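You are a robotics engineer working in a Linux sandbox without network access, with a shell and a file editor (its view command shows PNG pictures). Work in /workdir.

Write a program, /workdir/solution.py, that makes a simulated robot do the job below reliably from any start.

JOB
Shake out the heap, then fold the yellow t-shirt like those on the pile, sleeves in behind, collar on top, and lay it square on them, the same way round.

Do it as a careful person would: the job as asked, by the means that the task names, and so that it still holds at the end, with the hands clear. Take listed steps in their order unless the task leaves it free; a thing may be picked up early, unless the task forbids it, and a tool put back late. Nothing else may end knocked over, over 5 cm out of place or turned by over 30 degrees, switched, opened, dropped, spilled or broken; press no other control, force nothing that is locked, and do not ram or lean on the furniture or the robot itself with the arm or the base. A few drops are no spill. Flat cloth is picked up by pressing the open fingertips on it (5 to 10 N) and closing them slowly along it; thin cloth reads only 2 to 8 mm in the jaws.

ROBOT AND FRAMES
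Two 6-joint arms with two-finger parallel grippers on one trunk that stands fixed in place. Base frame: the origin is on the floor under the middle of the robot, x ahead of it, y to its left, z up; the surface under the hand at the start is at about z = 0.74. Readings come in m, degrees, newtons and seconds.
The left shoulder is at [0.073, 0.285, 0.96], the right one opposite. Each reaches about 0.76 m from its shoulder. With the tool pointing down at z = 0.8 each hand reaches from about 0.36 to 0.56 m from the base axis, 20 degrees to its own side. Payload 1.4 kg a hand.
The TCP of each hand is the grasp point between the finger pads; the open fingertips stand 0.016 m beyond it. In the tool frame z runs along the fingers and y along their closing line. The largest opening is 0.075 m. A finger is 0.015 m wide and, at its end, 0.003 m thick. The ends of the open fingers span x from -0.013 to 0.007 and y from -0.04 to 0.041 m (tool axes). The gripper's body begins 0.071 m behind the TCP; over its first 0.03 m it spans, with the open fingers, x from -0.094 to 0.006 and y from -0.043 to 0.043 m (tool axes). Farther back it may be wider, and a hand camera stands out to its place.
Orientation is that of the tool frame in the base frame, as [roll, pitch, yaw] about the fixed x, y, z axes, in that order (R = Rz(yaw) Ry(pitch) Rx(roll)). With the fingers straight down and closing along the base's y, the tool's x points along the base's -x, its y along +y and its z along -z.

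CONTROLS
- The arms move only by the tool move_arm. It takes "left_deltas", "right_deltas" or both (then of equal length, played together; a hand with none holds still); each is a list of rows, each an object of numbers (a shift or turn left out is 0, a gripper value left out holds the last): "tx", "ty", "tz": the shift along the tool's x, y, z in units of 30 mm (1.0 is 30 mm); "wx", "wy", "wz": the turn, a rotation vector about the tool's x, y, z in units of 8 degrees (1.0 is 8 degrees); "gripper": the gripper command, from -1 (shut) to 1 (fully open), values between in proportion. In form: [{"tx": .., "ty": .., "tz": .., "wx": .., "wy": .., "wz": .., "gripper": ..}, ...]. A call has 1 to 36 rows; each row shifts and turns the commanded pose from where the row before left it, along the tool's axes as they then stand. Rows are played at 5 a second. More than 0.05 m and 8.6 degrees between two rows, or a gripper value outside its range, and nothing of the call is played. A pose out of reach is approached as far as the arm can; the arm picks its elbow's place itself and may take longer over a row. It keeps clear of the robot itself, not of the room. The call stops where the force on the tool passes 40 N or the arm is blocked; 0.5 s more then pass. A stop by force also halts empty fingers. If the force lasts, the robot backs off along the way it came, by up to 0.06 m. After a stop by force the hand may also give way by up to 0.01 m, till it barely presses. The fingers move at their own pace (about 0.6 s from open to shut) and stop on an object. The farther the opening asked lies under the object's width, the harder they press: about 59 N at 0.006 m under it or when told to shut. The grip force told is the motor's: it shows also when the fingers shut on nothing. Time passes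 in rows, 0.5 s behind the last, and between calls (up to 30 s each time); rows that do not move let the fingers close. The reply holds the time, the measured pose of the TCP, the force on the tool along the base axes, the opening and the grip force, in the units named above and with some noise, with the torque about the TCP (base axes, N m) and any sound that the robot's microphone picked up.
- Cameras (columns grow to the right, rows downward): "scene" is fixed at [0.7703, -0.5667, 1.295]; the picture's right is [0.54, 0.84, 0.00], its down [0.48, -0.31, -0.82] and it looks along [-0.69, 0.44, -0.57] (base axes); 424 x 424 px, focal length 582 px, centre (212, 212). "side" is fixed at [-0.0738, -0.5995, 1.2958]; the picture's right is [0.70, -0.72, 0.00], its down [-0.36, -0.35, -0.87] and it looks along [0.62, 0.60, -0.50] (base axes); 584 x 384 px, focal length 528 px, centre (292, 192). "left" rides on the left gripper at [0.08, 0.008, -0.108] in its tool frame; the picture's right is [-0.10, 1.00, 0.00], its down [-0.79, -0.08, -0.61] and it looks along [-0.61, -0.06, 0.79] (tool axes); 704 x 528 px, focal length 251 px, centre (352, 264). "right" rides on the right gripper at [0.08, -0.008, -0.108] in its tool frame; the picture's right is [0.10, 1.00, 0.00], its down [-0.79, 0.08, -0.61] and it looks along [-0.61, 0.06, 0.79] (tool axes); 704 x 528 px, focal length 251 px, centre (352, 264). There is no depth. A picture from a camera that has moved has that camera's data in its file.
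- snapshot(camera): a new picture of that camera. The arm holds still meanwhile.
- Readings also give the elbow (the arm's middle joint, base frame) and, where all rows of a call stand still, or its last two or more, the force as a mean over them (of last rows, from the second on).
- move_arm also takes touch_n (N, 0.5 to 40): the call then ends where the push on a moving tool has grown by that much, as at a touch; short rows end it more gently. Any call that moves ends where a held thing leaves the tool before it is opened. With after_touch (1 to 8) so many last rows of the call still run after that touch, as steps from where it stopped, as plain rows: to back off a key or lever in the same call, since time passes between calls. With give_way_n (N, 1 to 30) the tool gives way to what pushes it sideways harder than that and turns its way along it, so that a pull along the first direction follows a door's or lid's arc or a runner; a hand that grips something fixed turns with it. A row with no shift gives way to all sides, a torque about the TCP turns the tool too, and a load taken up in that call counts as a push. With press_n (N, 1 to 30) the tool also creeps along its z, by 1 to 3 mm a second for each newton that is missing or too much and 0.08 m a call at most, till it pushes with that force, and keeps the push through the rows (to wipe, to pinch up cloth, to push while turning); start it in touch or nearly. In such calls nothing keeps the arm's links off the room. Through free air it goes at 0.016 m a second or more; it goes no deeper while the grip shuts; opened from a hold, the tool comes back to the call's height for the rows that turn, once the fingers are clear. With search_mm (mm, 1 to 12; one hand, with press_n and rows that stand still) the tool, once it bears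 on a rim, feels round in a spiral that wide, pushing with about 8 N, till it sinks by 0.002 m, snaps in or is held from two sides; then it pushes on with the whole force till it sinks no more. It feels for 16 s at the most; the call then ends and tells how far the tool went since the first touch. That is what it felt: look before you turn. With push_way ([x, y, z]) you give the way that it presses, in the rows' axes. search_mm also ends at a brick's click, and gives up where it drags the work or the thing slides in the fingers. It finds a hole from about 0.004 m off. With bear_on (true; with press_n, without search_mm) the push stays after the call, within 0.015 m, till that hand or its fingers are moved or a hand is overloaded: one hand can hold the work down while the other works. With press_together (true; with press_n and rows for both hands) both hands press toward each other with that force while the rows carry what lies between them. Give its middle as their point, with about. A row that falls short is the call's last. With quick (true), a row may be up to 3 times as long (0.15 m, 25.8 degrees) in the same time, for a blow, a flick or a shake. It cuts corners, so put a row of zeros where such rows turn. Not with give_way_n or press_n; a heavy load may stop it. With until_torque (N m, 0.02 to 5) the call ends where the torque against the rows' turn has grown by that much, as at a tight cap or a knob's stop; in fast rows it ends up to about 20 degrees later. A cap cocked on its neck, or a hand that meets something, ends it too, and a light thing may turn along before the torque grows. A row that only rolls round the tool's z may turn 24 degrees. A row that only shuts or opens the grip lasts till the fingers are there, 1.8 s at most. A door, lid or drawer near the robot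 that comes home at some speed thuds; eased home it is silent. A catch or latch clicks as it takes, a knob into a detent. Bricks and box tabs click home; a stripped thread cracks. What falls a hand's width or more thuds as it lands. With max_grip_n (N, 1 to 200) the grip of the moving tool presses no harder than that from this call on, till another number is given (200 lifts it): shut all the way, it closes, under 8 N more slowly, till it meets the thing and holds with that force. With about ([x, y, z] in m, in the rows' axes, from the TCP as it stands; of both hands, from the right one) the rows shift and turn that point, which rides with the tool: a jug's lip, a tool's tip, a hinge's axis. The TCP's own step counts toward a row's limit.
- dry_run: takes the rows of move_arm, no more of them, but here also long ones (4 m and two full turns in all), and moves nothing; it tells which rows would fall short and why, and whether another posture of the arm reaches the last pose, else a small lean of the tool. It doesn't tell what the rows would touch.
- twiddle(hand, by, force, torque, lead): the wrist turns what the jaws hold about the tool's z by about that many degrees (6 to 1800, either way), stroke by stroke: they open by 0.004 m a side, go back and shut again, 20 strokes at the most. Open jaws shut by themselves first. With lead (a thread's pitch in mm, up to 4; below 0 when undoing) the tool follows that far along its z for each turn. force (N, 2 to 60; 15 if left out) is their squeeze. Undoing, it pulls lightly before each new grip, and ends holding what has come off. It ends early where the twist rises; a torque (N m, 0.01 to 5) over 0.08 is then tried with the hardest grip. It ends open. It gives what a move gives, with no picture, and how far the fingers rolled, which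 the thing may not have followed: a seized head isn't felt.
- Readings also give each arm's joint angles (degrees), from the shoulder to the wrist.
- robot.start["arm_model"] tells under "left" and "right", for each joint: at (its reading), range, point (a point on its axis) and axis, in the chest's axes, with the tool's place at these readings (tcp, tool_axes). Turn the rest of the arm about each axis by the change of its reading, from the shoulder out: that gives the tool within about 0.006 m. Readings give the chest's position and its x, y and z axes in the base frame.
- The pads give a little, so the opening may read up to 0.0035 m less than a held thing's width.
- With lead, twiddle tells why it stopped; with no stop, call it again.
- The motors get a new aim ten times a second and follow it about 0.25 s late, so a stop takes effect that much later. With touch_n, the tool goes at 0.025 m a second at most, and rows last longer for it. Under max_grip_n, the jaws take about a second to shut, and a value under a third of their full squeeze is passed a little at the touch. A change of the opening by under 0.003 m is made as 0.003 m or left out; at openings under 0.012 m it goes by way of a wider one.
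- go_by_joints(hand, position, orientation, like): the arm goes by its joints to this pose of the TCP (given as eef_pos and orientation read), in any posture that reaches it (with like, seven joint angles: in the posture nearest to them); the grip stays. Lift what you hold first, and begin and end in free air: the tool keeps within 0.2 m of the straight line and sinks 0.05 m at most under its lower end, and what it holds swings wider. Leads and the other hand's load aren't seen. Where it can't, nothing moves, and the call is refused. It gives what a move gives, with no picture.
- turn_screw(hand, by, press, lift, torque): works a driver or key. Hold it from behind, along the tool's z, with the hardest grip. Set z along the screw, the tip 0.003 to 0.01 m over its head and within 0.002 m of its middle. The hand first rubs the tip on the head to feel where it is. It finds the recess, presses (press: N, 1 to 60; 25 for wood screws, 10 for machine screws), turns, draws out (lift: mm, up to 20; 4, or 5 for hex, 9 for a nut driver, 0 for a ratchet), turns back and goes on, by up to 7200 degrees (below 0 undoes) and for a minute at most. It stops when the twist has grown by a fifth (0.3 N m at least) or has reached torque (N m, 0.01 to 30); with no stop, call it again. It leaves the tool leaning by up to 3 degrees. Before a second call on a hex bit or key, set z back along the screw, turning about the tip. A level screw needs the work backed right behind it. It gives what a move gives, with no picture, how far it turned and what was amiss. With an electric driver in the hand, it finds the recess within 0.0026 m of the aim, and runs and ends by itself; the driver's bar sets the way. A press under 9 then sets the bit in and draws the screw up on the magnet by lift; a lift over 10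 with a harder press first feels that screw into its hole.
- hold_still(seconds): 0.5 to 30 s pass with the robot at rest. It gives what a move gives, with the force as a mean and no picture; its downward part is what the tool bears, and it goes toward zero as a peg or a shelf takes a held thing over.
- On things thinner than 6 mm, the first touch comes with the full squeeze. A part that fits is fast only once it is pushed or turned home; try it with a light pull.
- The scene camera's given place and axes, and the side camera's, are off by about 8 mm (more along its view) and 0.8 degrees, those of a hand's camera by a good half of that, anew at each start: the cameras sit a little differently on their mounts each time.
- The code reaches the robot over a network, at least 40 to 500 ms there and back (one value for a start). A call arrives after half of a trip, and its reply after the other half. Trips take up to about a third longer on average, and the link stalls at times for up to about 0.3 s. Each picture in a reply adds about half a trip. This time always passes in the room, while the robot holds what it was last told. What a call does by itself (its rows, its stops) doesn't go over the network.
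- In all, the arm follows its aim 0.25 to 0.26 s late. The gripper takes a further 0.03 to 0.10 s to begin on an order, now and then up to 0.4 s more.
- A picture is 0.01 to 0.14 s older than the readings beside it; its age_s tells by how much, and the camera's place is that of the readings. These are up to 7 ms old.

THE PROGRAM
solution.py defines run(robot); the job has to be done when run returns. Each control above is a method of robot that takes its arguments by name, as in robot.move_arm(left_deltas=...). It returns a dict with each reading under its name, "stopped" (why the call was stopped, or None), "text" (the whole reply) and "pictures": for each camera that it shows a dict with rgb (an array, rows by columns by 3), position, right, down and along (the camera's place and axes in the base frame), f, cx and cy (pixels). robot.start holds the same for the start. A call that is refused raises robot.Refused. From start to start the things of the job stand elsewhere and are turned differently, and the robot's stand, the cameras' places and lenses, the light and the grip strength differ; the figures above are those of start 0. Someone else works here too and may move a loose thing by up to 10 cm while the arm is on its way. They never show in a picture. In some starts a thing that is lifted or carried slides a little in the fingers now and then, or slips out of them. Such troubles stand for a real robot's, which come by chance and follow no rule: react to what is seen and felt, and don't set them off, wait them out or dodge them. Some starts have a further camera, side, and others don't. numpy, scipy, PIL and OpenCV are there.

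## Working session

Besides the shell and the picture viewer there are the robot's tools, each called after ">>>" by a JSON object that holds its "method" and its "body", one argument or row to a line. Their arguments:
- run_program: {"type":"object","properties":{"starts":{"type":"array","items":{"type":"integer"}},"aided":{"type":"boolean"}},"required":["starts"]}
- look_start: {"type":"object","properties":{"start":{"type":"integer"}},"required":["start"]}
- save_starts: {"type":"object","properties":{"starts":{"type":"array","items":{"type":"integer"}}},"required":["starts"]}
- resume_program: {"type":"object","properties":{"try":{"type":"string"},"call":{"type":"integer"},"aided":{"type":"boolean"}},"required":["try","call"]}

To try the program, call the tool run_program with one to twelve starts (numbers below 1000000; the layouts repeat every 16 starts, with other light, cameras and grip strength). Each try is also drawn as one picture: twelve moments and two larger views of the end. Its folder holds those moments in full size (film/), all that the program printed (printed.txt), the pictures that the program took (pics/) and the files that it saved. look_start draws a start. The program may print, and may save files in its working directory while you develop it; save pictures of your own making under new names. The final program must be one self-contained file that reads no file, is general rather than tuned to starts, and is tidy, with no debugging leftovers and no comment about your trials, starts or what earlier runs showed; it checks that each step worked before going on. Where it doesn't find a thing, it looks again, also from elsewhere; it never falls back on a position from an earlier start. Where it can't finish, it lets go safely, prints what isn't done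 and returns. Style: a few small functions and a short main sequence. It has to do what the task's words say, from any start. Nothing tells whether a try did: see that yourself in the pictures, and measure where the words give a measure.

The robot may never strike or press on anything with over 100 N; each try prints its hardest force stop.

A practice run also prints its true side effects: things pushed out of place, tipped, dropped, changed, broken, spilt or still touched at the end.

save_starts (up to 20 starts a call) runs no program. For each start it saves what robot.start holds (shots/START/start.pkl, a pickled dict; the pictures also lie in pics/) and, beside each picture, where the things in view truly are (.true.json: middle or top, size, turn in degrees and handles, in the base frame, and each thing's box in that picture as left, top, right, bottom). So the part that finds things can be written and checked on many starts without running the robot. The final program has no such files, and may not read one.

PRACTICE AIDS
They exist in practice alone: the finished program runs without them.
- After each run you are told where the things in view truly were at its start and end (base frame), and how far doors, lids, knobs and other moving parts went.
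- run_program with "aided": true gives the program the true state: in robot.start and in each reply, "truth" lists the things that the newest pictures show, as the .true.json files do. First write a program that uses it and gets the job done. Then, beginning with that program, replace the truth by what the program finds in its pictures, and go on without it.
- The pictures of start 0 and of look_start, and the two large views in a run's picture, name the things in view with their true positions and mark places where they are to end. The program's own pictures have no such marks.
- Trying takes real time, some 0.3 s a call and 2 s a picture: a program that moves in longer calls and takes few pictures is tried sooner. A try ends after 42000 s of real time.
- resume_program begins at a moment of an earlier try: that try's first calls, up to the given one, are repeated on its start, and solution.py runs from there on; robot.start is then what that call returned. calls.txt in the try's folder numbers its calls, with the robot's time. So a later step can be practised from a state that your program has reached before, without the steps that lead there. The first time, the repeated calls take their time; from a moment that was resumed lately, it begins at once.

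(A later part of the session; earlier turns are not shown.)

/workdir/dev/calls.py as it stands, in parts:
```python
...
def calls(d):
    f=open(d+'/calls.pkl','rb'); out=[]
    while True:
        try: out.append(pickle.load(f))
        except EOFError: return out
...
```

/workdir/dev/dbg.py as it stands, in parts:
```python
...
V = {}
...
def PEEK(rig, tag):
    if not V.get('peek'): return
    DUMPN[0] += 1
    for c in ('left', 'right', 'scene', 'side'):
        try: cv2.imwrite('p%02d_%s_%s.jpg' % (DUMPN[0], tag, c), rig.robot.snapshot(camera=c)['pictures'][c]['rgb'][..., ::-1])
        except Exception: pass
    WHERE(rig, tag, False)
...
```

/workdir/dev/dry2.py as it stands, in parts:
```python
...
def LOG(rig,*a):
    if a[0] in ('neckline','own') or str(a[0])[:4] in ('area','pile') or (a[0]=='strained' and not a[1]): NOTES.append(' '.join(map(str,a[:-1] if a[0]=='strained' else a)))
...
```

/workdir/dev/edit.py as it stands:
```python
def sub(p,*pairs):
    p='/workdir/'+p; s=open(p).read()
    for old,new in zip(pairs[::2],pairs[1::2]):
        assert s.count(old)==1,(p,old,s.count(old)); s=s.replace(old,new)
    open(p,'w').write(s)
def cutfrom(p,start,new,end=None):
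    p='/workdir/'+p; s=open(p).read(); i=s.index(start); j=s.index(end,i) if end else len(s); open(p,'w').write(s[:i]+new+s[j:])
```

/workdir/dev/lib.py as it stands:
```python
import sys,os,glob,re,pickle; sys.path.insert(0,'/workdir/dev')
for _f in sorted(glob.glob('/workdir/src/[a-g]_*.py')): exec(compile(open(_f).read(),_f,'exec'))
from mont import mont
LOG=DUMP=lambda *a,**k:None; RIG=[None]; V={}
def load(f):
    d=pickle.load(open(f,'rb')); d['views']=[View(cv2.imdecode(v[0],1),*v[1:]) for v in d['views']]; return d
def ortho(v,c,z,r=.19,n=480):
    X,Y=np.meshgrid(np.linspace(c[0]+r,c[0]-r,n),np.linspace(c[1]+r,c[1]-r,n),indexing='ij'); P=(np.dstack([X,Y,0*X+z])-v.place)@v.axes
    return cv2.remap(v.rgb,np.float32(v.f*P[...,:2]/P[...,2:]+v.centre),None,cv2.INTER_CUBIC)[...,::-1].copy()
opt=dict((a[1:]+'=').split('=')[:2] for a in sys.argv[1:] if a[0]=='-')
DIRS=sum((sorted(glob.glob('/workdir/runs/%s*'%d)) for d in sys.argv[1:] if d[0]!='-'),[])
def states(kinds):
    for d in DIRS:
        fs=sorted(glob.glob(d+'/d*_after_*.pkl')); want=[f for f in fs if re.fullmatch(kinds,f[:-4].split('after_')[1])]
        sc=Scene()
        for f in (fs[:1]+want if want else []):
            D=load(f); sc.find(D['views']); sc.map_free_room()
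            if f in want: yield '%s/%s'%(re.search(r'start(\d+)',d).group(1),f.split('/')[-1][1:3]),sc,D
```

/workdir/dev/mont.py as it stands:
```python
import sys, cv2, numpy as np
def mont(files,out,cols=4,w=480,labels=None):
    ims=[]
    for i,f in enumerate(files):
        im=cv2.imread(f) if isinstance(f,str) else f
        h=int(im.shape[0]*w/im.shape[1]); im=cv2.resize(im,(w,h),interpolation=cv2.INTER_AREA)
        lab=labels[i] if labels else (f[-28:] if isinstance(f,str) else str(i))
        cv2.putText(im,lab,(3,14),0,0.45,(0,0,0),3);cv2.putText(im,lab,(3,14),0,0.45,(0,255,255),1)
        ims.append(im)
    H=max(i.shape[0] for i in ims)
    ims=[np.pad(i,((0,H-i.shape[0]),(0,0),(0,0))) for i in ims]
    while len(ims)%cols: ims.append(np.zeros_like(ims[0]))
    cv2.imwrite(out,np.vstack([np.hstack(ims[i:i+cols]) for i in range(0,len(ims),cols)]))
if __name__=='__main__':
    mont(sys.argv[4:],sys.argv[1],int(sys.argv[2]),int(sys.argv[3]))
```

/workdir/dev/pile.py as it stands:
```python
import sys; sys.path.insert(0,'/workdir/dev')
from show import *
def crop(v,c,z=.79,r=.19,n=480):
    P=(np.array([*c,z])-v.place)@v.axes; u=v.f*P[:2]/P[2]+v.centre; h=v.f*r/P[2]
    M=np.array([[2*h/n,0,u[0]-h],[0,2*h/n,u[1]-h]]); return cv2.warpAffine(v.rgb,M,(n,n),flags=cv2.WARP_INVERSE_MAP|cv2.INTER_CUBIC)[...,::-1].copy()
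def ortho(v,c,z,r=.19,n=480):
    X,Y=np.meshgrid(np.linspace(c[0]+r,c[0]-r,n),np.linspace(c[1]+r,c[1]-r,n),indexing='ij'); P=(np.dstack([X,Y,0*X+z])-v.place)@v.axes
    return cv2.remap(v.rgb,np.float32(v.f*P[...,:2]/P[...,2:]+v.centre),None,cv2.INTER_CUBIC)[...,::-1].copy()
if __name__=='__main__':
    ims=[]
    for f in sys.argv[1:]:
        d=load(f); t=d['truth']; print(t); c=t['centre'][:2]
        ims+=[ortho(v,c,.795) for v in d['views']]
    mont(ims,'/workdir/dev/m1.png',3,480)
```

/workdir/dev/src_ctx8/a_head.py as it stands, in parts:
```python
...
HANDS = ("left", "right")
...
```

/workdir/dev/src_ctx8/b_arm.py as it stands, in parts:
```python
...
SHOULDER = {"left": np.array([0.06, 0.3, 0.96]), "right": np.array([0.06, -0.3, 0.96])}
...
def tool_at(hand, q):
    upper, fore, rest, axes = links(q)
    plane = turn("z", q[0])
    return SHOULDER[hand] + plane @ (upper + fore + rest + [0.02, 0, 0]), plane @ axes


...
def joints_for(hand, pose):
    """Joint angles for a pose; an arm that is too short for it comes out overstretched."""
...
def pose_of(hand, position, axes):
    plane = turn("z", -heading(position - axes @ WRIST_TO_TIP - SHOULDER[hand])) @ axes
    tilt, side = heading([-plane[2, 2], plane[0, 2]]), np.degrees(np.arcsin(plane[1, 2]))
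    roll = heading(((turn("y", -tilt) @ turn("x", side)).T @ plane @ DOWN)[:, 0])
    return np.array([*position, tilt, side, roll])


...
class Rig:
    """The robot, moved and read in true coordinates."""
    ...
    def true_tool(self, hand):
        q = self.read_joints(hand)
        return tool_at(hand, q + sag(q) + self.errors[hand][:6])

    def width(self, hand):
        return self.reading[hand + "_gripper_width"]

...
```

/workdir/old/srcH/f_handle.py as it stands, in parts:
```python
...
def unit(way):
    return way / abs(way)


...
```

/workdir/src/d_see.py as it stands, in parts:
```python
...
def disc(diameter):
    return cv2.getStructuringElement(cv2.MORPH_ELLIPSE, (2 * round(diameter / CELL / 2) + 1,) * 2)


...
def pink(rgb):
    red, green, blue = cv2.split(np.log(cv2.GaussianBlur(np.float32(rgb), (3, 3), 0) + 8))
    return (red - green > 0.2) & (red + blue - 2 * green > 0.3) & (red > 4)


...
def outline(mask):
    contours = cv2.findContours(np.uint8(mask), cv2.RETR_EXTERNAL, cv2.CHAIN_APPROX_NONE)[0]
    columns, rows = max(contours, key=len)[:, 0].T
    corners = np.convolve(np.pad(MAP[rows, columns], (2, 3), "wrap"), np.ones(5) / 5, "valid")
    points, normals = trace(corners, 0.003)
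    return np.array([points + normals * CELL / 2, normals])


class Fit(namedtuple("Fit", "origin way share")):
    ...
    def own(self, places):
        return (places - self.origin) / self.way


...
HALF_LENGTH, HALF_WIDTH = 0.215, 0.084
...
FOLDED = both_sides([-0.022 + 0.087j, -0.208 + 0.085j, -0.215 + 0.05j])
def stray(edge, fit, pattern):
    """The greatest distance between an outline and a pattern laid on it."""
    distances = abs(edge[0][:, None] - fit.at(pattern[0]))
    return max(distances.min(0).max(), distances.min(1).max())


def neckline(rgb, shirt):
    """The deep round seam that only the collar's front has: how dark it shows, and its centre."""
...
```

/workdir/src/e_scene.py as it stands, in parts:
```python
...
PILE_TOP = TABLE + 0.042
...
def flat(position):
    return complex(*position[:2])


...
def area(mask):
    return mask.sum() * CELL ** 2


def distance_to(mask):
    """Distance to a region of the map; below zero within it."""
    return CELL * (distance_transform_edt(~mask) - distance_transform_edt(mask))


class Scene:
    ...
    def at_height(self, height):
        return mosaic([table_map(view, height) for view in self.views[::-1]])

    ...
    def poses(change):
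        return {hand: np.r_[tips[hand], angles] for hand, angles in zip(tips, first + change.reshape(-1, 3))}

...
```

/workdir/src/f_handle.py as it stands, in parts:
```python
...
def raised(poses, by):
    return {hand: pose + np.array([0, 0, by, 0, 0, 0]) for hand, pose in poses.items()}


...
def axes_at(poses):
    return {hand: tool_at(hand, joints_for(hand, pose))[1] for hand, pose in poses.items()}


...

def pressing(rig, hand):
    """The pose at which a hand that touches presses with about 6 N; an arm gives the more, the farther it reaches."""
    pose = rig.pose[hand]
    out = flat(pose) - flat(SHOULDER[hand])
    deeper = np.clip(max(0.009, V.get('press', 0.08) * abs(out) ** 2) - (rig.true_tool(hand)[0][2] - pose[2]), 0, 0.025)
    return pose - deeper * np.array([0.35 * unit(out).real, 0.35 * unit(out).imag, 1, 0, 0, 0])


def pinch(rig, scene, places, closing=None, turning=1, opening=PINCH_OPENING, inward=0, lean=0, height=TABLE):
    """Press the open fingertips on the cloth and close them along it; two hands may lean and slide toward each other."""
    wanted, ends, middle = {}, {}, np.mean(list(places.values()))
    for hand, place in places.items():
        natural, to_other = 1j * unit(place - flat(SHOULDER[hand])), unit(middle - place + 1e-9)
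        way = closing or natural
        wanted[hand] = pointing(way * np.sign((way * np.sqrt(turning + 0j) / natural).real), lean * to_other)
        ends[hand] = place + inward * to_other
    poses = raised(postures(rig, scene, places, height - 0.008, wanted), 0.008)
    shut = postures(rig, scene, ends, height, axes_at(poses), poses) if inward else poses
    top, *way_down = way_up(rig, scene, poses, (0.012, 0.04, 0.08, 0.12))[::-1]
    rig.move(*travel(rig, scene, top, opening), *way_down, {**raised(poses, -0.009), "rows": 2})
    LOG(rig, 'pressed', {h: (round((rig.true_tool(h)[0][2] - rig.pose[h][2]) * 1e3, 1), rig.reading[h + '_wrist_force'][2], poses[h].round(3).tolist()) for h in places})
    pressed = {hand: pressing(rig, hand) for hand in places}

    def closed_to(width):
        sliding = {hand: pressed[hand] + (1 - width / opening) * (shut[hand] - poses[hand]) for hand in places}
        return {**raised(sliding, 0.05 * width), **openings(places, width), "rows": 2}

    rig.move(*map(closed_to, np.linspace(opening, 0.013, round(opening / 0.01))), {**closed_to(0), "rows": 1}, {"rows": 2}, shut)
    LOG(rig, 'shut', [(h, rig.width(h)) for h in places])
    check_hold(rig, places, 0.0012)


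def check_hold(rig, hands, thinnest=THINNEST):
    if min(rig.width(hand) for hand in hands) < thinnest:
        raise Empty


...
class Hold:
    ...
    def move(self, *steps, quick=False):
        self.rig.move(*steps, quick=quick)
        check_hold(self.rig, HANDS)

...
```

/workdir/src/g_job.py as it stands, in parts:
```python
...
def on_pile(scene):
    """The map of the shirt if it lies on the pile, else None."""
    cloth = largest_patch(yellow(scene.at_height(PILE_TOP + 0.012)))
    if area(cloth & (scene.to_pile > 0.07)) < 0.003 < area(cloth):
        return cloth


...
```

View /workdir/dev/m1.png

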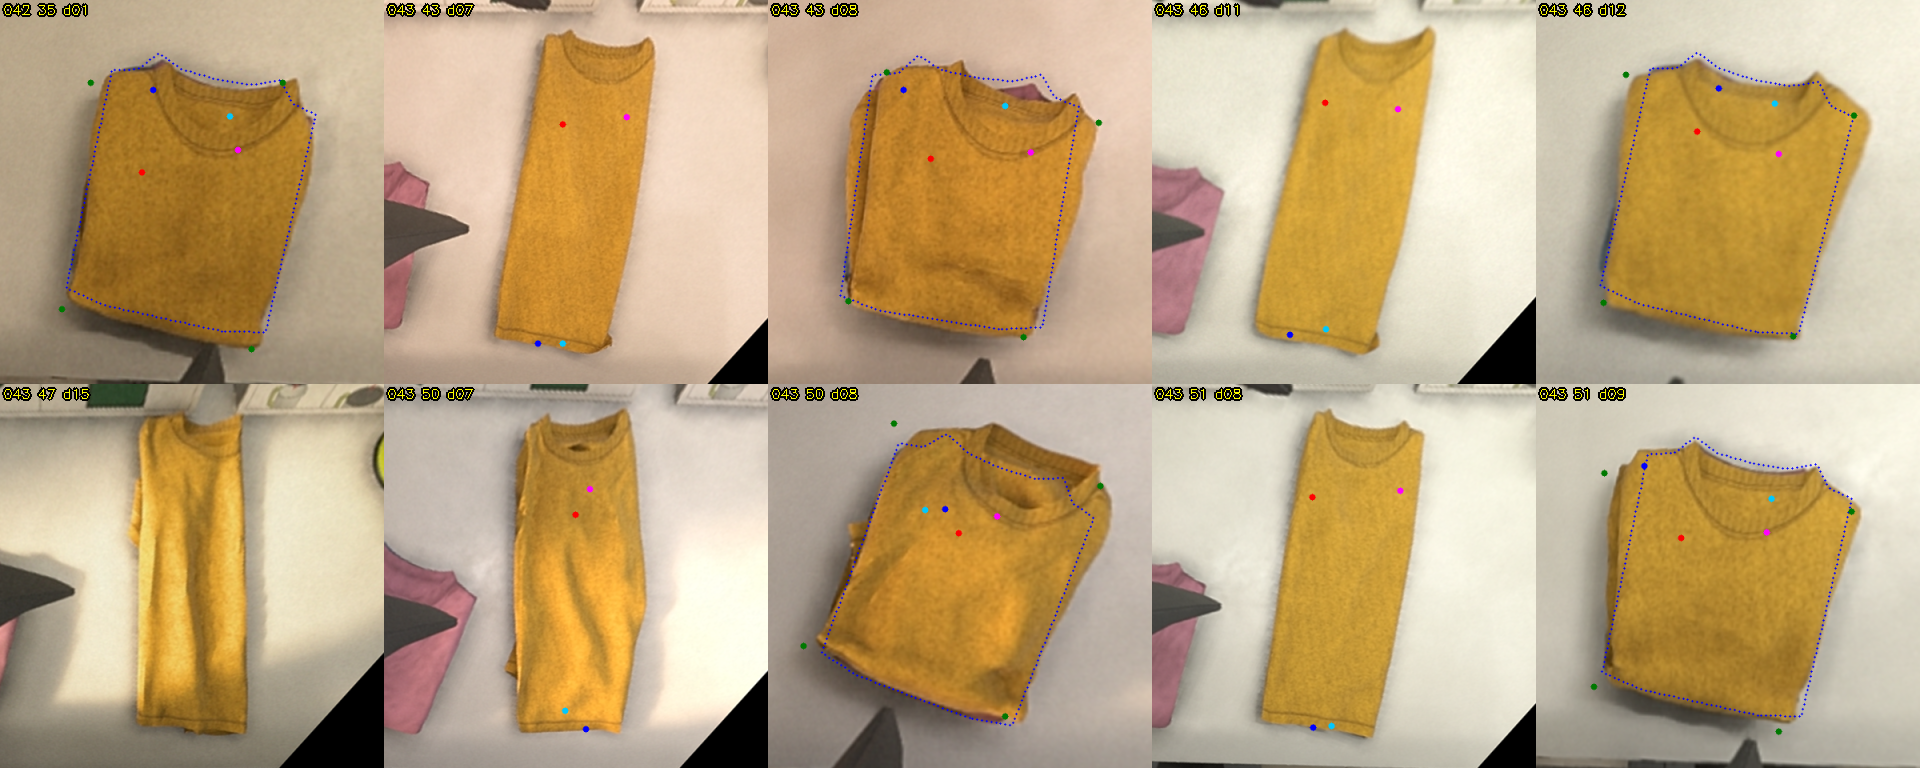

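```bash
cd /workdir && cat > dev/opc.py <<'EOF'
from lib import *
def calls_of(d):
    fh=open(d+'/calls.pkl','rb'); L=[]
    try:
        while 1: L.append(pickle.load(fh))
    except Exception: return L
for d in DIRS:
    txt=open(d+'/log.txt').read().split('\n'); C=calls_of(d); sh=None
    for i,l in enumerate(txt):
        if ' shut ' in l: sh=i
        if 'stray' in l and 'area' in l: sty=l.split()[-1]
        if 'after_pile' in l:
            t=float(txt[sh].split()[0]); j=min(range(len(C)),key=lambda j:abs(C[j][3]['t']-t)); P=eval(txt[sh-1].split('pressed')[1]); o=[]
            for h in HANDS:
                p=np.array(P[h][2]); r=abs(flat(p)-flat(SHOULDER[h])); ax=tool_at(h,joints_for(h,p))[1]
                o.append('%s w%.1f r%.2f stand%.0f Fz %.1f>%.1f>%.1f lean%d %s'%(h[0],1e3*C[j][3][h+'_gripper_width'],r,P[h][0],C[j-1][3][h+'_wrist_force'][2],C[j][3][h+'_wrist_force'][2],C[j+1][3][h+'_wrist_force'][2],np.degrees(np.arccos(-ax[2,2])),p[[0,1,3,4,5]].round(2).tolist()))
            print(d[14:17],d[-2:],'stray',sty,' | '.join(o))
EOF
python3 dev/opc.py 040 042 043; grep -h "area" runs/043_start47/log.txt | tail -1
```

```text
040 30 stray 0.020 l w4.0 r0.58 stand14 Fz 2.7>1.8>0.7 lean29 [0.43, -0.15, 20.73, -21.95, -44.66] | r w6.6 r0.34 stand9 Fz 7.3>5.6>-0.6 lean5 [0.4, -0.28, 2.97, 4.2, 54.46]
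040 31 stray 0.030 l w5.1 r0.59 stand23 Fz 4.4>4.9>-1.3 lean36 [0.42, -0.17, 28.71, -24.15, -36.82] | r w4.2 r0.35 stand9 Fz 6.4>5.3>-0.9 lean2 [0.42, -0.3, 0.49, 2.07, 76.21]
040 32 stray 0.014 l w5.7 r0.58 stand9 Fz 3.3>2.1>-1.3 lean26 [0.44, -0.14, 19.28, -19.05, -43.2] | r w8.0 r0.35 stand6 Fz 7.4>5.0>-1.3 lean8 [0.41, -0.28, 0.43, 8.88, -92.84]
040 35 stray 0.022 l w6.3 r0.59 stand18 Fz 3.8>4.2>-1.0 lean29 [0.43, -0.16, 25.14, -16.84, -31.6] | r w7.5 r0.35 stand9 Fz 4.7>4.5>-1.3 lean1 [0.41, -0.28, -1.3, -0.85, 39.29]
040 36 stray 0.014 l w6.0 r0.58 stand14 Fz 2.7>2.7>0.2 lean26 [0.42, -0.15, 17.64, -19.6, -46.56] | r w6.8 r0.34 stand7 Fz 6.7>5.9>-0.7 lean18 [0.4, -0.29, 3.61, 17.94, 78.51]
040 37 stray 0.019 l w4.9 r0.60 stand14 Fz 2.2>3.7>-1.3 lean28 [0.4, -0.2, 25.84, -12.81, -24.66] | r w7.0 r0.35 stand9 Fz 7.3>5.3>-0.7 lean9 [0.41, -0.33, -3.26, 9.26, -70.46]
040 38 stray 0.015 l w5.1 r0.59 stand12 Fz 2.3>1.5>-0.9 lean32 [0.43, -0.16, 20.02, -26.42, -50.77] | r w6.4 r0.35 stand6 Fz 5.3>6.4>-0.7 lean11 [0.41, -0.29, 4.15, 11.13, 69.56]
040 38 stray 0.022 l w5.4 r0.58 stand12 Fz 3.1>2.6>-1.5 lean27 [0.43, -0.14, 17.41, -21.55, -49.58] | r w6.7 r0.35 stand7 Fz 8.1>3.6>-1.3 lean14 [0.41, -0.29, 3.9, 13.54, 73.83]
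042 35 stray 0.022 l w6.9 r0.60 stand21 Fz 3.2>1.9>-0.9 lean33 [0.43, -0.17, 23.4, -24.72, -44.08] | r w6.6 r0.35 stand13 Fz 5.6>2.2>0.7 lean24 [0.41, -0.27, 3.49, 24.26, 81.57]
043 43 stray 0.016 l w4.9 r0.60 stand17 Fz 4.1>2.0>-1.4 lean31 [0.44, -0.17, 24.2, -20.85, -38.98] | r w6.5 r0.36 stand13 Fz 6.4>1.7>-1.6 lean37 [0.42, -0.27, 1.99, 37.43, 86.74]
043 46 stray 0.014 l w7.0 r0.63 stand20 Fz 3.5>1.3>0.8 lean46 [0.44, -0.2, 30.65, -36.78, -45.87] | r w6.6 r0.36 stand11 Fz 8.2>2.4>-0.4 lean32 [0.42, -0.3, 1.39, 31.97, 87.38]
043 50 stray 0.024 l w4.8 r0.60 stand7 Fz 2.0>0.6>1.0 lean31 [0.42, -0.18, 24.77, -19.88, -36.38] | r w4.8 r0.35 stand10 Fz 6.6>1.8>-1.5 lean32 [0.41, -0.3, -5.83, 32.35, 100.8]
043 51 stray 0.013 l w7.3 r0.60 stand16 Fz 3.9>0.7>-1.2 lean31 [0.42, -0.17, 22.54, -22.49, -42.91] | r w6.5 r0.35 stand12 Fz 6.9>2.1>0.5 lean33 [0.41, -0.28, 1.36, 33.1, 87.51]
 606.9  7230 area 0.059 whole 0.37 3 near 0.49 -6 far 0.40 176 top 0.52 1 stray 0.039
```

```bash
cd /workdir && cat dev/tri.py; cat > dev/neat.py <<'EOF'
from lib import *
for name,sc,D in states('pile'):
    c=on_pile(sc); t=D['truth']
    if c is None: print(name,'not on pile'); continue
    o=sc.pile.own(outline(c)[0])+HALF_LENGTH/2; dk,ce=neckline(sc.at_height(PILE_TOP+.025),sc.pile); ce=sc.pile.own(ce)
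    body=cv2.morphologyEx(np.uint8(c),cv2.MORPH_OPEN,disc(.06))>0; out=distance_to(body)[c].max()
    unc=area(pink(sc.at_height(PILE_TOP-.007))&(sc.to_pile<.15))
    print(name,'far %d near %d left %d right %d  L %d W %d fill %.2f out %d stray %d neck %d (%d,%d) pink %d'%(*(1e3*np.array([o.real.max(),-o.real.min(),o.imag.max(),-o.imag.min(),np.ptp(o.real),np.ptp(o.imag)])),area(c)/np.ptp(o.real)/np.ptp(o.imag),out*1e3,1e3*stray(outline(c),sc.pile,FOLDED),dk*1e3,ce.real*1e3,ce.imag*1e3,unc*1e4),t and {k:t[k] for k in t if k in('size','yaw','top_z','lies_open')})
EOF
python3 dev/neat.py 038 040 041 042 043; python3 - <<'EOF'
import pickle
print(pickle.load(open('/workdir/runs/043_start51/d09_after_pile.pkl','rb'))['truth'])
import json,glob
j=json.load(open(glob.glob('/workdir/shots/3/pics/*scene*.true.json')[0]))
for t in (j if isinstance(j,list) else j.get('things',j)):
    if 'shirt' in str(t) or 'pile' in str(t): print(t)
EOF
```

```text
"""tri.py RUN...: flat / strip / final pictures with measures -> dev/m1.png"""
import sys; sys.path.insert(0,'/workdir/dev')
from pile import *
import re,os
exec(open('/workdir/src/e_scene.py').read()); LOG=lambda *a:0; RIG=[0]; V={}
ims=[];labs=[]; mm=lambda p:(round(1e3*p.real),round(1e3*p.imag)); COL=[(255,0,0),(255,200,0),(0,0,255),(255,0,255)]
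opt=dict(a[1:].split('=') for a in sys.argv[1:] if a[0]=='-'); kinds=opt.get('k','flat|sides|pile')
for d in sum((sorted(glob.glob('/workdir/runs/%s*'%d)) for d in sys.argv[1:] if d[0]!='-'),[]):
    k=re.search(r'start(\d+)',d).group(1); D=load(sorted(glob.glob('/workdir/runs/*_start%s/d01_after_None.pkl'%k))[-1]); pile=match(outline(largest_patch(pink(mosaic([table_map(v,.775) for v in D['views'][::-1]])))),FOLDED); shut=''
    for l in open(d+'/log.txt'):
        if 'shut' in l: shut='/'.join('%.1f'%(1e3*float(x)) for x in re.findall(r', (\d\.\d+)\)',l))
        if re.search('Error|INTERR|Interrupted:',l) and 'q' not in opt: print(d[14:],l[:110].strip())
        m=re.search(r'(d\d+_after_(%s)) '%kinds,l)
        if not m: continue
        D=load(d+'/'+m.group(1)+'.pkl'); t=D['truth']; s=Scene(); s.find(D['views']); lab=d[14:17]+' '+k+' '+m.group(1)[:3]; marks=[]; kind=m.group(2)
        if kind=='pile':
            c,z,r,v=pile.at(-.107),.795,.16,D['views'][2]; marks=[(p,(255,0,0),1) for p in pile.at(FOLDED[0])]; o=pile.own(outline(largest_patch(yellow(table_map(v,.792)[0])))[0])
            txt=[[(round(s.max()*1e3),round(s.min()*1e3)) for s in (o.imag[abs(o.real-a)<.012] for a in (-.06,-.12,-.18)) if len(s)],'ends',round(o.real.min()*1e3),round(o.real.max()*1e3),'W %d'%(1e3*np.ptp(o.imag)),'fill %.2f'%(cv2.contourArea(np.float32(np.c_[o.real,o.imag]))/np.ptp(o.real)/np.ptp(o.imag))]
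            if t: marks+=[(complex(*p[:2]),k2,4) for p,k2 in zip(t['own_corners'],COL)]+[(complex(*p[:2]),(0,120,0),4) for p in t['corners']]; txt=txt[-2:]; import json; P=[x for f in glob.glob('/workdir/shots/%d/pics/*.true.json'%(int(k)%16)) for x in (lambda j: j if isinstance(j,list) else j['things'])(json.load(open(f))) if 'pink' in x['name']][0]; tr=lambda p:mm((complex(*p[:2])-complex(*P['centre'][:2]))/towards(P['yaw']+90)); txt+=['low %d'%(1e3*min(p[2] for p in t['own_corners']+t['corners'])),'top',t['top_z'],'mid',tr(t['centre']),'neck',tr(t['neck']),[tr(p) for p in t['corners']],'fit',tr([pile.origin.real,pile.origin.imag]),round(np.angle(pile.way,deg=1)-P['yaw']-90)]
        else:
            c,z,r,v=MAP[s.shirt].mean(),.747,.26,D['views'][1]; st=match(outline(s.shirt),STRIP if kind=='sides' else FLAT,(-54,55)); n=s.collar(st); o=st.own(n or st.origin)
            txt=['len',round(1e3*(o.real-st.own(s.edge_from('left',st.at(-.3),-st.way)).real)),'way %d'%np.angle(st.way,deg=1),n and mm(n)]
            if kind=='sides': txt+=[[(round(1e3*(st.own(s.edge_from('left',st.at(a),1j*st.way)).imag-o.imag)),round(1e3*(st.own(s.edge_from('right',st.at(a),-1j*st.way)).imag-o.imag))) for a in (-.07,-.215,-.35)]]
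            if t and n: off=n-.011*st.way-complex(*t['neck'][:2]); marks=[(complex(*p[:2])+off,k2,4) for p,k2 in zip(t['own_corners'],COL)]
        im=ortho(v,(c.real,c.imag),z,r)
        for p,col,w in marks: cv2.circle(im,(int(240-(p-c).imag/r*240),int(240-(p-c).real/r*240)),w,col,-1)
        ims.append(im); labs.append(lab); print(lab,kind,shut,*[str(x).replace(' ','') for x in txt])
mont(ims,'/workdir/dev/m1.png',min(len(ims),int(opt.get('c',6))),int(opt.get('w',320)),labs)
{'name': 'yellow t-shirt', 'centre': [0.316, 0.091, 0.795], 'corners': [[0.207, 0.032, 0.804], [0.39, -0.029, 0.785], [0.422, 0.177, 0.786], [0.244, 0.186, 0.792]], 'top_z': 0.818, 'own_corners': [[0.428, 0.144, 0.79], [0.401, 0.038, 0.791], [0.368, 0.113, 0.789], [0.373, 0.042, 0.802]], 'lies_open': 0.28, 'neck': [0.419, 0.065, 0.783]}
{'name': 'yellow t-shirt', 'centre': [0.384, -0.311, 0.772], 'corners': [[0.267, -0.359, 0.748], [0.34, -0.41, 0.742], [0.484, -0.24, 0.744], [0.435, -0.21, 0.744]], 'top_z': 0.851, 'own_corners': [[0.38, -0.232, 0.741], [0.388, -0.304, 0.741], [0.286, -0.36, 0.741], [0.461, -0.256, 0.741]], 'lies_open': 0.2, 'neck': [0.362, -0.395, 0.745], 'box': [122, 337, 326, 424]}
{'name': 'folded pink t-shirt', 'centre': [0.329, 0.084, 0.771], 'size': [0.189, 0.229, 0.021], 'yaw': -102.0, 'tilt': 0, 'foot_top_z': [0.761, 0.782], 'box': [355, 219, 424, 322]}
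{'name': 'folded blue t-shirt', 'centre': [0.339, 0.082, 0.75], 'size': [0.189, 0.229, 0.021], 'yaw': -104.0, 'tilt': 0, 'foot_top_z': [0.738, 0.762], 'box': [360, 247, 424, 335]}Traceback (most recent call last):
  File "/workdir/dev/neat.py", line 2, in <module>
    for name,sc,D in states('pile'):
                     ~~~~~~^^^^^^^^
  File "/workdir/dev/lib.py", line 17, in states
    D=load(f); sc.find(D['views']); sc.map_free_room()
                                    ~~~~~~~~~~~~~~~~^^
  File "/workdir/src/e_scene.py", line 60, in map_free_room
    beside = self.pile.own(MAP) + HALF_LENGTH / 2
             ^^^^^^^^^^^^^
AttributeError: 'NoneType' object has no attribute 'own'
```

```bash
cd /workdir && python3 - <<'EOF'
exec(open('dev/edit.py').read())
sub('dev/lib.py',"for f in (fs[:1]+want if want else []):","for f in (sorted(glob.glob('/workdir/runs/*_start%s/d01_after_None.pkl'%re.search(r'start(\\d+)',d).group(1)))[-1:]+want if want else []):")
EOF
python3 dev/neat.py 038 040 041 042 043; python3 dev/tri.py 038 040 041 -k=pile -q=1 -c=5 -w=384
```

```text
26/02 far 110 near 109 left 94 right 90  L 219 W 184 fill 0.85 out 11 stray 11 neck 96 (-23,-10) pink 0 {'top_z': 0.826, 'lies_open': 0.25}
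30/08 far 109 near 113 left 111 right 102  L 222 W 214 fill 0.85 out 10 stray 25 neck 65 (-4,-23) pink 0 {'top_z': 0.823, 'lies_open': 0.31}
31/09 far 103 near 113 left 90 right 112  L 216 W 203 fill 0.83 out 12 stray 26 neck 88 (-25,-17) pink 11 {'top_z': 0.835, 'lies_open': 0.26}
32/08 far 115 near 116 left 99 right 116  L 231 W 215 fill 0.85 out 6 stray 29 neck 68 (-2,-36) pink 0 {'top_z': 0.821, 'lies_open': 0.32}
35/08 far 115 near 110 left 105 right 103  L 226 W 208 fill 0.84 out 10 stray 18 neck 62 (1,-34) pink 0 {'top_z': 0.83, 'lies_open': 0.29}
36/11 far 104 near 114 left 107 right 101  L 219 W 208 fill 0.83 out 8 stray 20 neck 89 (-1,-2) pink 0 {'top_z': 0.818, 'lies_open': 0.28}
37/08 far 112 near 113 left 104 right 109  L 225 W 214 fill 0.83 out 11 stray 23 neck 56 (-21,-36) pink 0 {'top_z': 0.824, 'lies_open': 0.3}
38/08 far 120 near 111 left 100 right 109  L 232 W 210 fill 0.84 out 11 stray 23 neck 85 (-18,-22) pink 0 {'top_z': 0.823, 'lies_open': 0.29}
38/16 far 112 near 114 left 115 right 123  L 227 W 238 fill 0.83 out 8 stray 36 neck 84 (-16,-25) pink 0 {'top_z': 0.816, 'lies_open': 0.32}
35/01 far 112 near 110 left 105 right 89  L 223 W 195 fill 0.87 out 11 stray 18 neck 76 (7,-16) pink 0 {'top_z': 0.831, 'lies_open': 0.28}
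35/01 far 108 near 122 left 92 right 92  L 231 W 185 fill 0.86 out 13 stray 15 neck 78 (-16,-5) pink 0 {'top_z': 0.821, 'lies_open': 0.26}
43/08 far 106 near 118 left 99 right 103  L 225 W 202 fill 0.82 out 10 stray 20 neck 86 (-16,-29) pink 2 {'top_z': 0.821, 'lies_open': 0.27}
46/12 far 110 near 122 left 99 right 101  L 233 W 200 fill 0.82 out 8 stray 18 neck 62 (-10,3) pink 0 {'top_z': 0.819, 'lies_open': 0.27}
50/08 far 128 near 107 left 98 right 100  L 235 W 199 fill 0.85 out 12 stray 31 neck 90 (3,-17) pink 0 {'top_z': 0.822, 'lies_open': 0.29}
51/09 far 101 near 115 left 107 right 95  L 216 W 203 fill 0.85 out 7 stray 21 neck 82 (-22,0) pink 0 {'top_z': 0.818, 'lies_open': 0.28}
038 26 d02 pile 5.9/6.7 W185 fill0.85 low781 top 0.826 mid (-11,2) neck (93,-5) [(-102,74),(-104,-84),(113,-54),(69,102)] fit (94,6) 0
040 30 d08 pile 4.0/6.6 W214 fill0.86 low776 top 0.823 mid (-14,0) neck (103,-28) [(-105,-100),(98,-97),(75,114),(-108,92)] fit (104,-1) 1
040 31 d09 pile 5.1/4.2 W203 fill0.84 low789 top 0.835 mid (-12,-9) neck (102,-33) [(-107,-87),(84,-88),(81,60),(-100,84)] fit (85,2) 1
040 32 d08 pile 5.7/8.0 W216 fill0.84 low782 top 0.821 mid (-12,-4) neck (102,-39) [(-98,91),(-113,-95),(86,-117),(98,88)] fit (107,-1) 1
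040 35 d08 pile 6.3/7.5 W209 fill0.84 low782 top 0.83 mid (-8,5) neck (103,-36) [(-103,-86),(104,-92),(84,110),(-107,83)] fit (112,-5) 0
040 36 d11 pile 6.0/6.8 W209 fill0.83 low782 top 0.818 mid (-13,7) neck (95,2) [(-109,-79),(77,-103),(77,117),(-110,81)] fit (107,5) 0
040 37 d08 pile 4.9/7.0 W215 fill0.82 low787 top 0.824 mid (-9,2) neck (99,-43) [(-110,-76),(98,-94),(86,101),(-103,93)] fit (91,15) 2
040 38 d08 pile 5.1/6.4 W211 fill0.85 low783 top 0.823 mid (-5,-1) neck (106,-28) [(-107,-91),(76,-112),(103,98),(-90,94)] fit (107,-1) 0
040 38 d16 pile 5.4/6.7 W239 fill0.83 low789 top 0.816 mid (-9,-3) neck (101,-33) [(-112,-92),(86,-120),(87,115),(-96,97)] fit (107,-1) 0
041 35 d01 pile 5.1/6.9 W195 fill0.88 low783 top 0.831 mid (-9,5) neck (104,-21) [(-105,-85),(112,-78),(84,108),(-106,85)] fit (112,-5) 0
```

View /workdir/dev/m1.png

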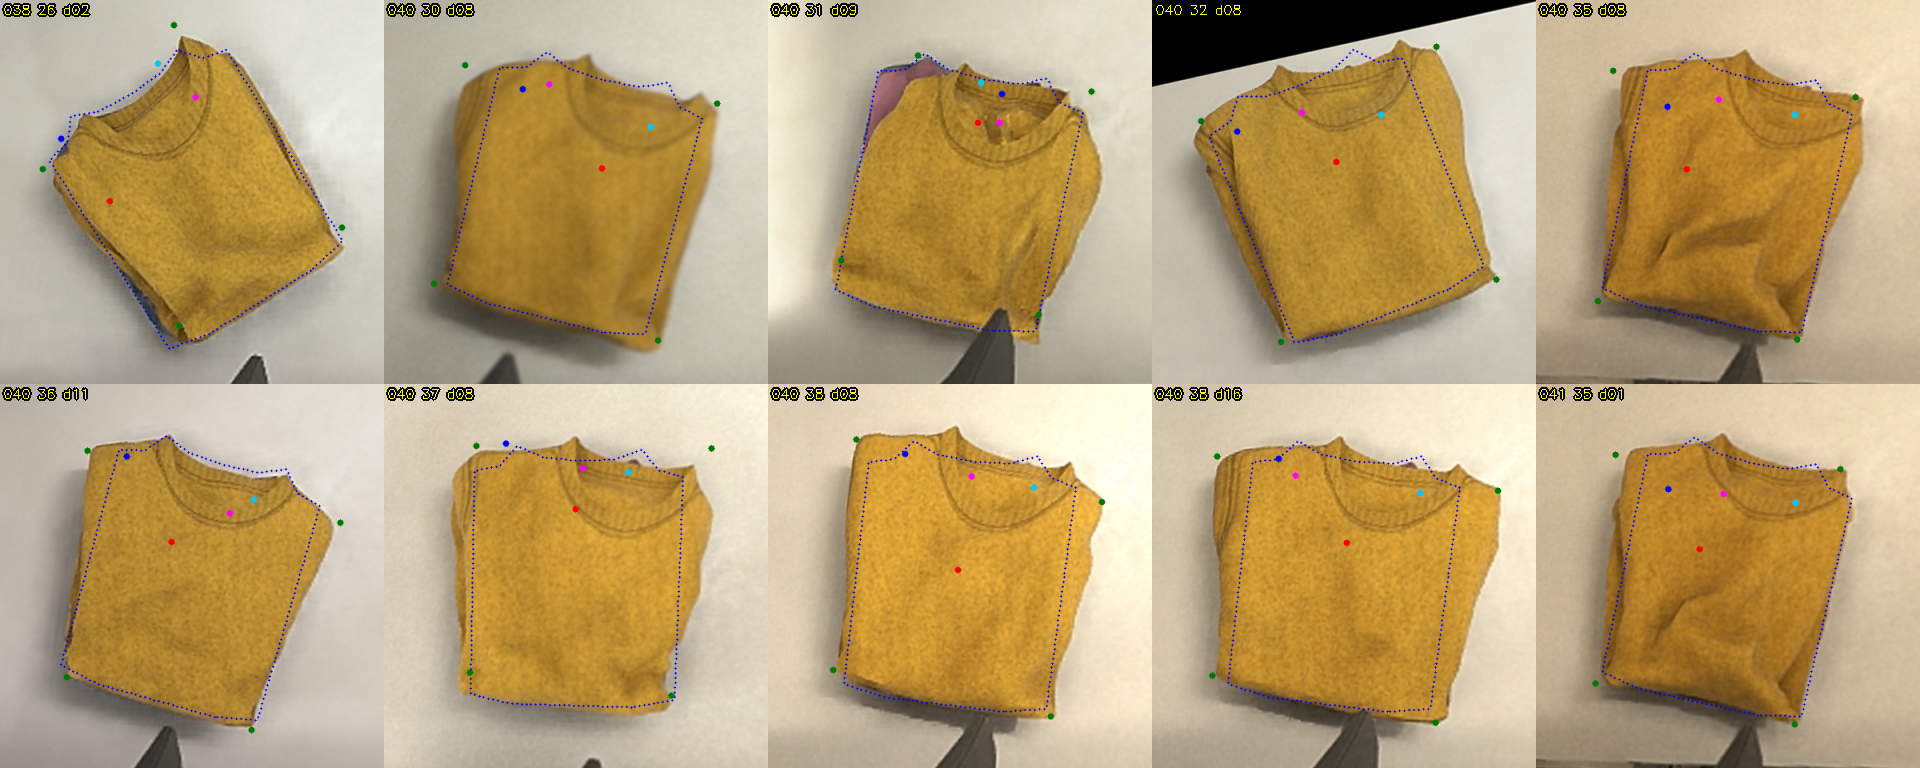

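```bash
cd /workdir && cat >> dev/lib.py <<'EOF'
def calls_of(d):
    fh=open(d+'/calls.pkl','rb'); L=[]
    try:
        while 1: L.append(pickle.load(fh))
    except Exception: return L
def rig_of(d,reading):
    r=Rig.__new__(Rig); r.reading=reading; r.errors=pickle.load(open(sorted(glob.glob(d+'/d*.pkl'))[0],'rb'))['errors']; return r
EOF
cat > dev/opc.py <<'EOF'
from lib import *
for d in DIRS:
    txt=open(d+'/log.txt').read().split('\n'); C=calls_of(d); sh=None
    for i,l in enumerate(txt):
        if ' shut ' in l: sh=i
        if 'stray' in l and 'area' in l: sty=l.split()[-1]
        if 'after_'+opt.get('k','pile') in l:
            t=float(txt[sh].split()[0]); j=min(range(len(C)),key=lambda j:abs(C[j][3]['t']-t)); o=[]
            for h in HANDS:
                s='%s w%.1f'%(h[0],1e3*C[j][3][h+'_gripper_width'])
                for c in C[j-int(opt.get('n',1)):j+1]:
                    p,ax=rig_of(d,c[3]).true_tool(h); po=pose_of(h,p,ax)-c[5][h]
                    s+=' [F%.1f z%d slope%.1f d%s]'%(c[3][h+'_wrist_force'][2],1e3*(p[2]-.74),73*ax[2,1]*np.sign(ax[0,1]),' '.join('%.0f'%x for x in po[:3]*1e3)+' '+' '.join('%.1f'%x for x in po[3:5]))
                o.append(s)
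            print(d[14:17],d[-2:],' | '.join(o))
EOF
python3 dev/opc.py 038 040 041 042 043
```

```text
038 26 l w5.9 [F3.1 z6 slope1.5 d6 -8 16 2.0 -0.4] [F3.1 z5 slope1.3 d6 -10 15 2.0 -0.5] | r w6.7 [F7.3 z0 slope-0.2 d4 0 10 0.1 1.3] [F6.0 z0 slope0.4 d6 3 10 0.6 1.5]
040 30 l w4.0 [F2.7 z4 slope0.8 d3 -0 14 1.2 -0.8] [F1.8 z4 slope1.0 d4 -4 13 1.4 -0.6] | r w6.6 [F7.3 z0 slope0.1 d3 2 9 0.5 0.5] [F5.6 z0 slope1.1 d4 0 8 0.8 -0.4]
040 31 l w5.1 [F4.4 z14 slope1.2 d9 -11 23 3.1 -1.4] [F4.9 z13 slope2.0 d9 -14 23 3.6 -1.2] | r w4.2 [F6.4 z0 slope0.1 d1 -1 9 0.1 -0.1] [F5.3 z0 slope0.3 d2 -1 8 0.3 -0.0]
040 32 l w5.7 [F3.3 z0 slope0.8 d7 -3 11 0.8 -0.2] [F2.1 z0 slope1.0 d6 -4 10 1.3 -0.5] | r w8.0 [F7.4 z-3 slope0.3 d3 1 11 0.2 0.7] [F5.0 z-3 slope1.4 d7 4 11 1.3 1.5]
040 35 l w6.3 [F3.8 z9 slope0.6 d7 -6 18 2.4 -0.9] [F4.2 z8 slope1.1 d7 -11 18 3.1 -1.0] | r w7.5 [F4.7 z0 slope0.1 d4 -0 9 0.6 0.2] [F4.5 z0 slope0.2 d3 -0 9 0.2 -0.2]
040 36 l w6.0 [F2.7 z5 slope0.5 d3 -0 14 1.1 -0.7] [F2.7 z5 slope2.0 d7 -6 14 2.2 -0.3] | r w6.8 [F6.7 z-1 slope0.7 d5 0 7 0.6 0.1] [F5.9 z-3 slope1.4 d9 1 6 1.2 0.2]
040 37 l w4.9 [F2.2 z5 slope0.3 d3 -6 14 1.3 -0.4] [F3.7 z4 slope1.1 d4 -9 14 2.3 -0.2] | r w7.0 [F7.3 z0 slope0.4 d2 1 9 0.2 0.4] [F5.3 z0 slope1.7 d6 3 9 0.9 1.4]
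040 38 l w5.1 [F2.3 z3 slope0.9 d6 -2 12 0.8 -0.8] [F1.5 z3 slope1.1 d8 -4 12 1.2 -0.7] | r w6.4 [F5.3 z-3 slope0.3 d2 0 11 0.3 0.3] [F6.4 z-4 slope0.7 d3 -0 10 0.5 -0.1]
040 38 l w5.4 [F3.1 z2 slope0.9 d10 0 12 1.0 -1.0] [F2.6 z2 slope1.6 d10 -3 11 1.5 -0.6] | r w6.7 [F8.1 z-2 slope0.2 d3 3 7 0.4 0.5] [F3.6 z-1 slope0.7 d5 3 7 0.7 0.2]
041 35 l w5.1 [F3.2 z9 slope0.7 d6 -6 19 2.2 -0.9] [F0.9 z13 slope0.6 d3 -11 13 3.0 -1.4] | r w6.9 [F4.6 z0 slope-0.3 d3 1 9 0.4 0.5] [F2.0 z0 slope-0.7 d1 1 1 -0.0 0.5]
042 35 l w6.9 [F3.2 z12 slope1.2 d4 -6 21 2.0 -1.1] [F1.9 z12 slope1.9 d5 -8 13 2.5 -1.1] | r w6.6 [F5.6 z4 slope0.6 d2 -1 13 0.7 0.5] [F2.2 z4 slope1.9 d9 1 4 1.7 0.8]
043 43 l w4.9 [F4.1 z8 slope1.5 d7 -6 17 1.6 -0.5] [F2.0 z8 slope1.6 d5 -6 8 2.0 -0.9] | r w6.5 [F6.4 z4 slope0.4 d3 1 13 0.7 0.7] [F1.7 z5 slope2.0 d8 4 5 1.7 1.8]
043 46 l w7.0 [F3.5 z11 slope4.1 d10 -9 20 3.5 -0.3] [F1.3 z11 slope3.1 d6 -6 11 2.8 -0.9] | r w6.6 [F8.2 z2 slope0.5 d4 -0 11 0.8 0.3] [F2.4 z2 slope1.0 d8 2 3 1.0 1.2]
043 50 l w4.8 [F2.0 z-1 slope0.7 d0 -2 7 1.0 -0.3] [F0.6 z0 slope-0.1 d-1 -1 -0 0.3 -0.5] | r w4.8 [F6.6 z1 slope0.3 d3 -1 10 0.5 -0.1] [F1.8 z1 slope1.2 d5 1 1 0.7 1.1]
043 51 l w7.3 [F3.9 z6 slope1.0 d1 -7 16 1.6 -0.5] [F0.7 z12 slope1.0 d1 -7 12 1.9 -1.1] | r w6.5 [F6.9 z2 slope0.4 d1 -1 12 0.6 0.0] [F2.1 z4 slope1.1 d5 2 4 1.0 1.3]
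```

```bash
cd /workdir && cp -r src dev/src_ctx9 && cat dev/edit.py && python3 - <<'EOF'
exec(open('dev/edit.py').read())
cutfrom('src/f_handle.py','def pressing(rig, hand):','''def pushed_down(hand, pose, depth):
    """The command that presses straight down on something at this pose, given the way the joints yield."""
    out = unit(flat(pose) - flat(SHOULDER[hand]))
    return pose - depth * np.array([0.45 * out.real, 0.45 * out.imag, 1, 90, 0, 0])


def pressing(rig, hand):
    """The command with which a hand that touches presses with about 6 N; an arm gives the more, the farther it reaches."""
    pose = rig.pose[hand]
    give = max(0.01, V.get('press', 0.085) * abs(flat(pose) - flat(SHOULDER[hand])) ** 2)
    return pushed_down(hand, pose, np.clip(give - (rig.true_tool(hand)[0][2] - pose[2]), 0, 0.025))


def levelled(rig, hand):
    """The present command, turned so that both fingertips bear alike."""
    closing = rig.true_tool(hand)[1][:, 1]
    back = Rotation.from_rotvec(np.clip(closing[2], -0.06, 0.06) * np.cross([0, 0, 1], closing)).as_matrix()
    return pose_of(hand, rig.pose[hand][:3], back @ axes_at(rig.pose)[hand])


''','def pinch(')
sub('src/f_handle.py',
"{**raised(poses, -0.009), \"rows\": 2})","{**{hand: pushed_down(hand, poses[hand], 0.009) for hand in places}, \"rows\": 2})",
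"    pressed = {hand: pressing(rig, hand) for hand in places}\n",
"""    rig.move({hand: pressing(rig, hand) for hand in places})
    LOG(rig, 'level', {h: (round(73 * rig.true_tool(h)[1][2, 1], 1), rig.reading[h + '_wrist_force'][2]) for h in places})
    pressed = {hand: levelled(rig, hand) for hand in places}
    if V.get('look'): rig.move(pressed); LOG(rig, 'level2', {h: (round(73 * rig.true_tool(h)[1][2, 1], 1), rig.reading[h + '_wrist_force'][2]) for h in places})
""",
"    check_hold(rig, places, 0.0012)\n",
"""    if V.get('again'):
        rig.move(*map(closed_to, np.linspace(0.02, opening, 3)), {"rows": 2}); PEEK(rig, 'reopened')
        rig.move(*map(closed_to, np.linspace(opening, 0.013, round(opening / 0.01))), {**closed_to(0), "rows": 1}, {"rows": 2}, shut)
        LOG(rig, 'shut', [(h, rig.width(h)) for h in places])
    check_hold(rig, places, 0.0012)
""")
EOF
grep -n "after_sides" runs/043_start43/log.txt | cut -c1-60; echo "{44:dict(look=1),45:dict(look=1,again=1,peek=1)}" > dev/variant.txt; ./mk.sh exp8; python3 dev/dry2.py runs/043_start43/d07_after_sides.pkl runs/043_start46/d11_after_sides.pkl
```

```text
def sub(p,*pairs):
    p='/workdir/'+p; s=open(p).read()
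    for old,new in zip(pairs[::2],pairs[1::2]):
        assert s.count(old)==1,(p,old,s.count(old)); s=s.replace(old,new)
    open(p,'w').write(s)
def cutfrom(p,start,new,end=None):
    p='/workdir/'+p; s=open(p).read(); i=s.index(start); j=s.index(end,i) if end else len(s); open(p,'w').write(s[:i]+new+s[j:])
45: 269.3  2916 d07_after_sides call 110 open 0.46 own [[0.2
043 43/d07 pile area 0.064 whole 0.39 -13 near 0.48 -8 far 0.45 171 top 0.85 -11 stray 0.016 neckline [0.066 0.057 0.062]   
043 46/d11 pile area 0.065 whole 0.41 -15 near 0.48 -10 far 0.74 -103 top 0.87 -12 stray 0.014 neckline [0.075 0.037 0.054] strained False [0.443-0.198j 0.421-0.302j] 0.732 277 2.9  (0.007, 'room0-5', 'call', 4, [0.45, -0.2, 0.75, 31.47, -36.78, -45.87], [0.42, -0.3, 0.74, 1.8, 31.97, 87.38]) 
```

>>> {"method": "resume_program", "body": {
  "try": "043_start43",
  "call": 109,
  "aided": true
}}

```text
start 43: the program ran to its end; ended at 339 s after 15 calls; force stops 0; side effects: none; picture: runs/044_start43/film.png
truly, at the start (base frame, m): yellow t-shirt middle [0.366, -0.305, 0.772], its own corners (two of the hem, then the upper outer ends) [[0.37, -0.384, 0.741], [0.362, -0.312, 0.741], [0.464, -0.256, 0.741], [0.289, -0.36, 0.741]], the middle of its top edge [0.388, -0.221, 0.745], 21% lying open; folded pink t-shirt middle [0.358, 0.084, 0.771], turned -99.0 degrees; folded blue t-shirt middle [0.367, 0.081, 0.75], turned -102.0 degrees; mini blender base middle [0.589, -0.553, 0.782], turned -90.0 degrees
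truly, at the end (base frame, m): yellow t-shirt middle [0.338, 0.086, 0.798], its own corners (two of the hem, then the upper outer ends) [[0.42, 0.109, 0.799], [0.409, 0.028, 0.784], [0.394, 0.11, 0.789], [0.38, 0.02, 0.808]], the middle of its top edge [0.445, 0.059, 0.783], 26% lying open; folded pink t-shirt middle [0.358, 0.084, 0.771], turned -99.0 degrees; folded blue t-shirt middle [0.367, 0.081, 0.75], turned -102.0 degrees
```

```bash
cd /workdir; cut -c1-250 runs/044*/log.txt; python3 dev/neat.py 044; python3 dev/tri.py 044 -k=pile -w=400
```

```text
 269.3  1489 resumed /workdir/runs/043_start43 109 True
 269.3  1489 {'look': 1}
 269.3  1489 area 0.064 whole 0.39 -13 near 0.48 -8 far 0.45 171 top 0.85 -11 stray 0.016
 269.3  1489 neckline [0.066 0.057 0.062]
 280.5  1512 pressed {'left': ((17.4), 4.6, [0.436, -0.17, 0.74, 24.204, -20.848, -38.979]), 'right': ((13.2), 5.4, [0.416, -0.274, 0.74, 1.987, 37.429, 86.736])}
 281.3  1524 level {'left': ((0.9), 6.8), 'right': ((-0.0), 5.4)}
 282.1  1535 level2 {'left': ((0.0), 5.5), 'right': ((-0.0), 5.6)}
 310.2  1887 shut [('left', 0.0063), ('right', 0.0072)]
 317.5  1968 where halfhang span 105 dz -3 neck (33,-8,-175) own (-21,30,-185) (-13,-42,-176) (-8,28,-118) (1,-60,-110)
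 339.1  2065 d01_after_pile call 15 open 0.26 own [[0.42, 0.109, 0.799], [0.409, 0.028, 0.784], [0.394, 0.11, 0.789], [0.38, 0.02, 0.808]] neck [0.445, 0.059, 0.783] top 0.828
 339.1  2065 pile stray 0.013 uncovered 0.0000 neck 0.095 (-0.015-0.01j)
 339.1  2065 None
43/01 far 100 near 120 left 90 right 93  L 220 W 183 fill 0.88 out 10 stray 13 neck 96 (-14,-10) pink 1 {'top_z': 0.828, 'lies_open': 0.26}
044 43 d01 pile 6.3/7.2 W185 fill0.88 low784 top 0.828 mid (-20,-1) neck (90,-11) [(-106,-78),(93,-78),(83,87),(-111,79)] fit (107,0) 0
```

>>> {"method": "resume_program", "body": {
  "try": "043_start43",
  "call": 109,
  "aided": true
}}

```text
start 43: the program ran to its end; ended at 374 s after 21 calls; force stops 0; side effects: none; picture: runs/045_start43/film.png
truly, at the start (base frame, m): yellow t-shirt middle [0.366, -0.305, 0.772], its own corners (two of the hem, then the upper outer ends) [[0.37, -0.384, 0.741], [0.362, -0.312, 0.741], [0.464, -0.256, 0.741], [0.289, -0.36, 0.741]], the middle of its top edge [0.388, -0.221, 0.745], 21% lying open; folded pink t-shirt middle [0.358, 0.084, 0.771], turned -99.0 degrees; folded blue t-shirt middle [0.367, 0.081, 0.75], turned -102.0 degrees; mini blender base middle [0.589, -0.553, 0.782], turned -90.0 degrees
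truly, at the end (base frame, m): yellow t-shirt middle [0.34, 0.089, 0.796], its own corners (two of the hem, then the upper outer ends) [[0.432, 0.142, 0.793], [0.422, 0.032, 0.787], [0.382, 0.141, 0.796], [0.38, 0.023, 0.806]], the middle of its top edge [0.446, 0.057, 0.783], 26% lying open; folded pink t-shirt middle [0.358, 0.084, 0.771], turned -99.0 degrees; folded blue t-shirt middle [0.367, 0.081, 0.75], turned -102.0 degrees
```

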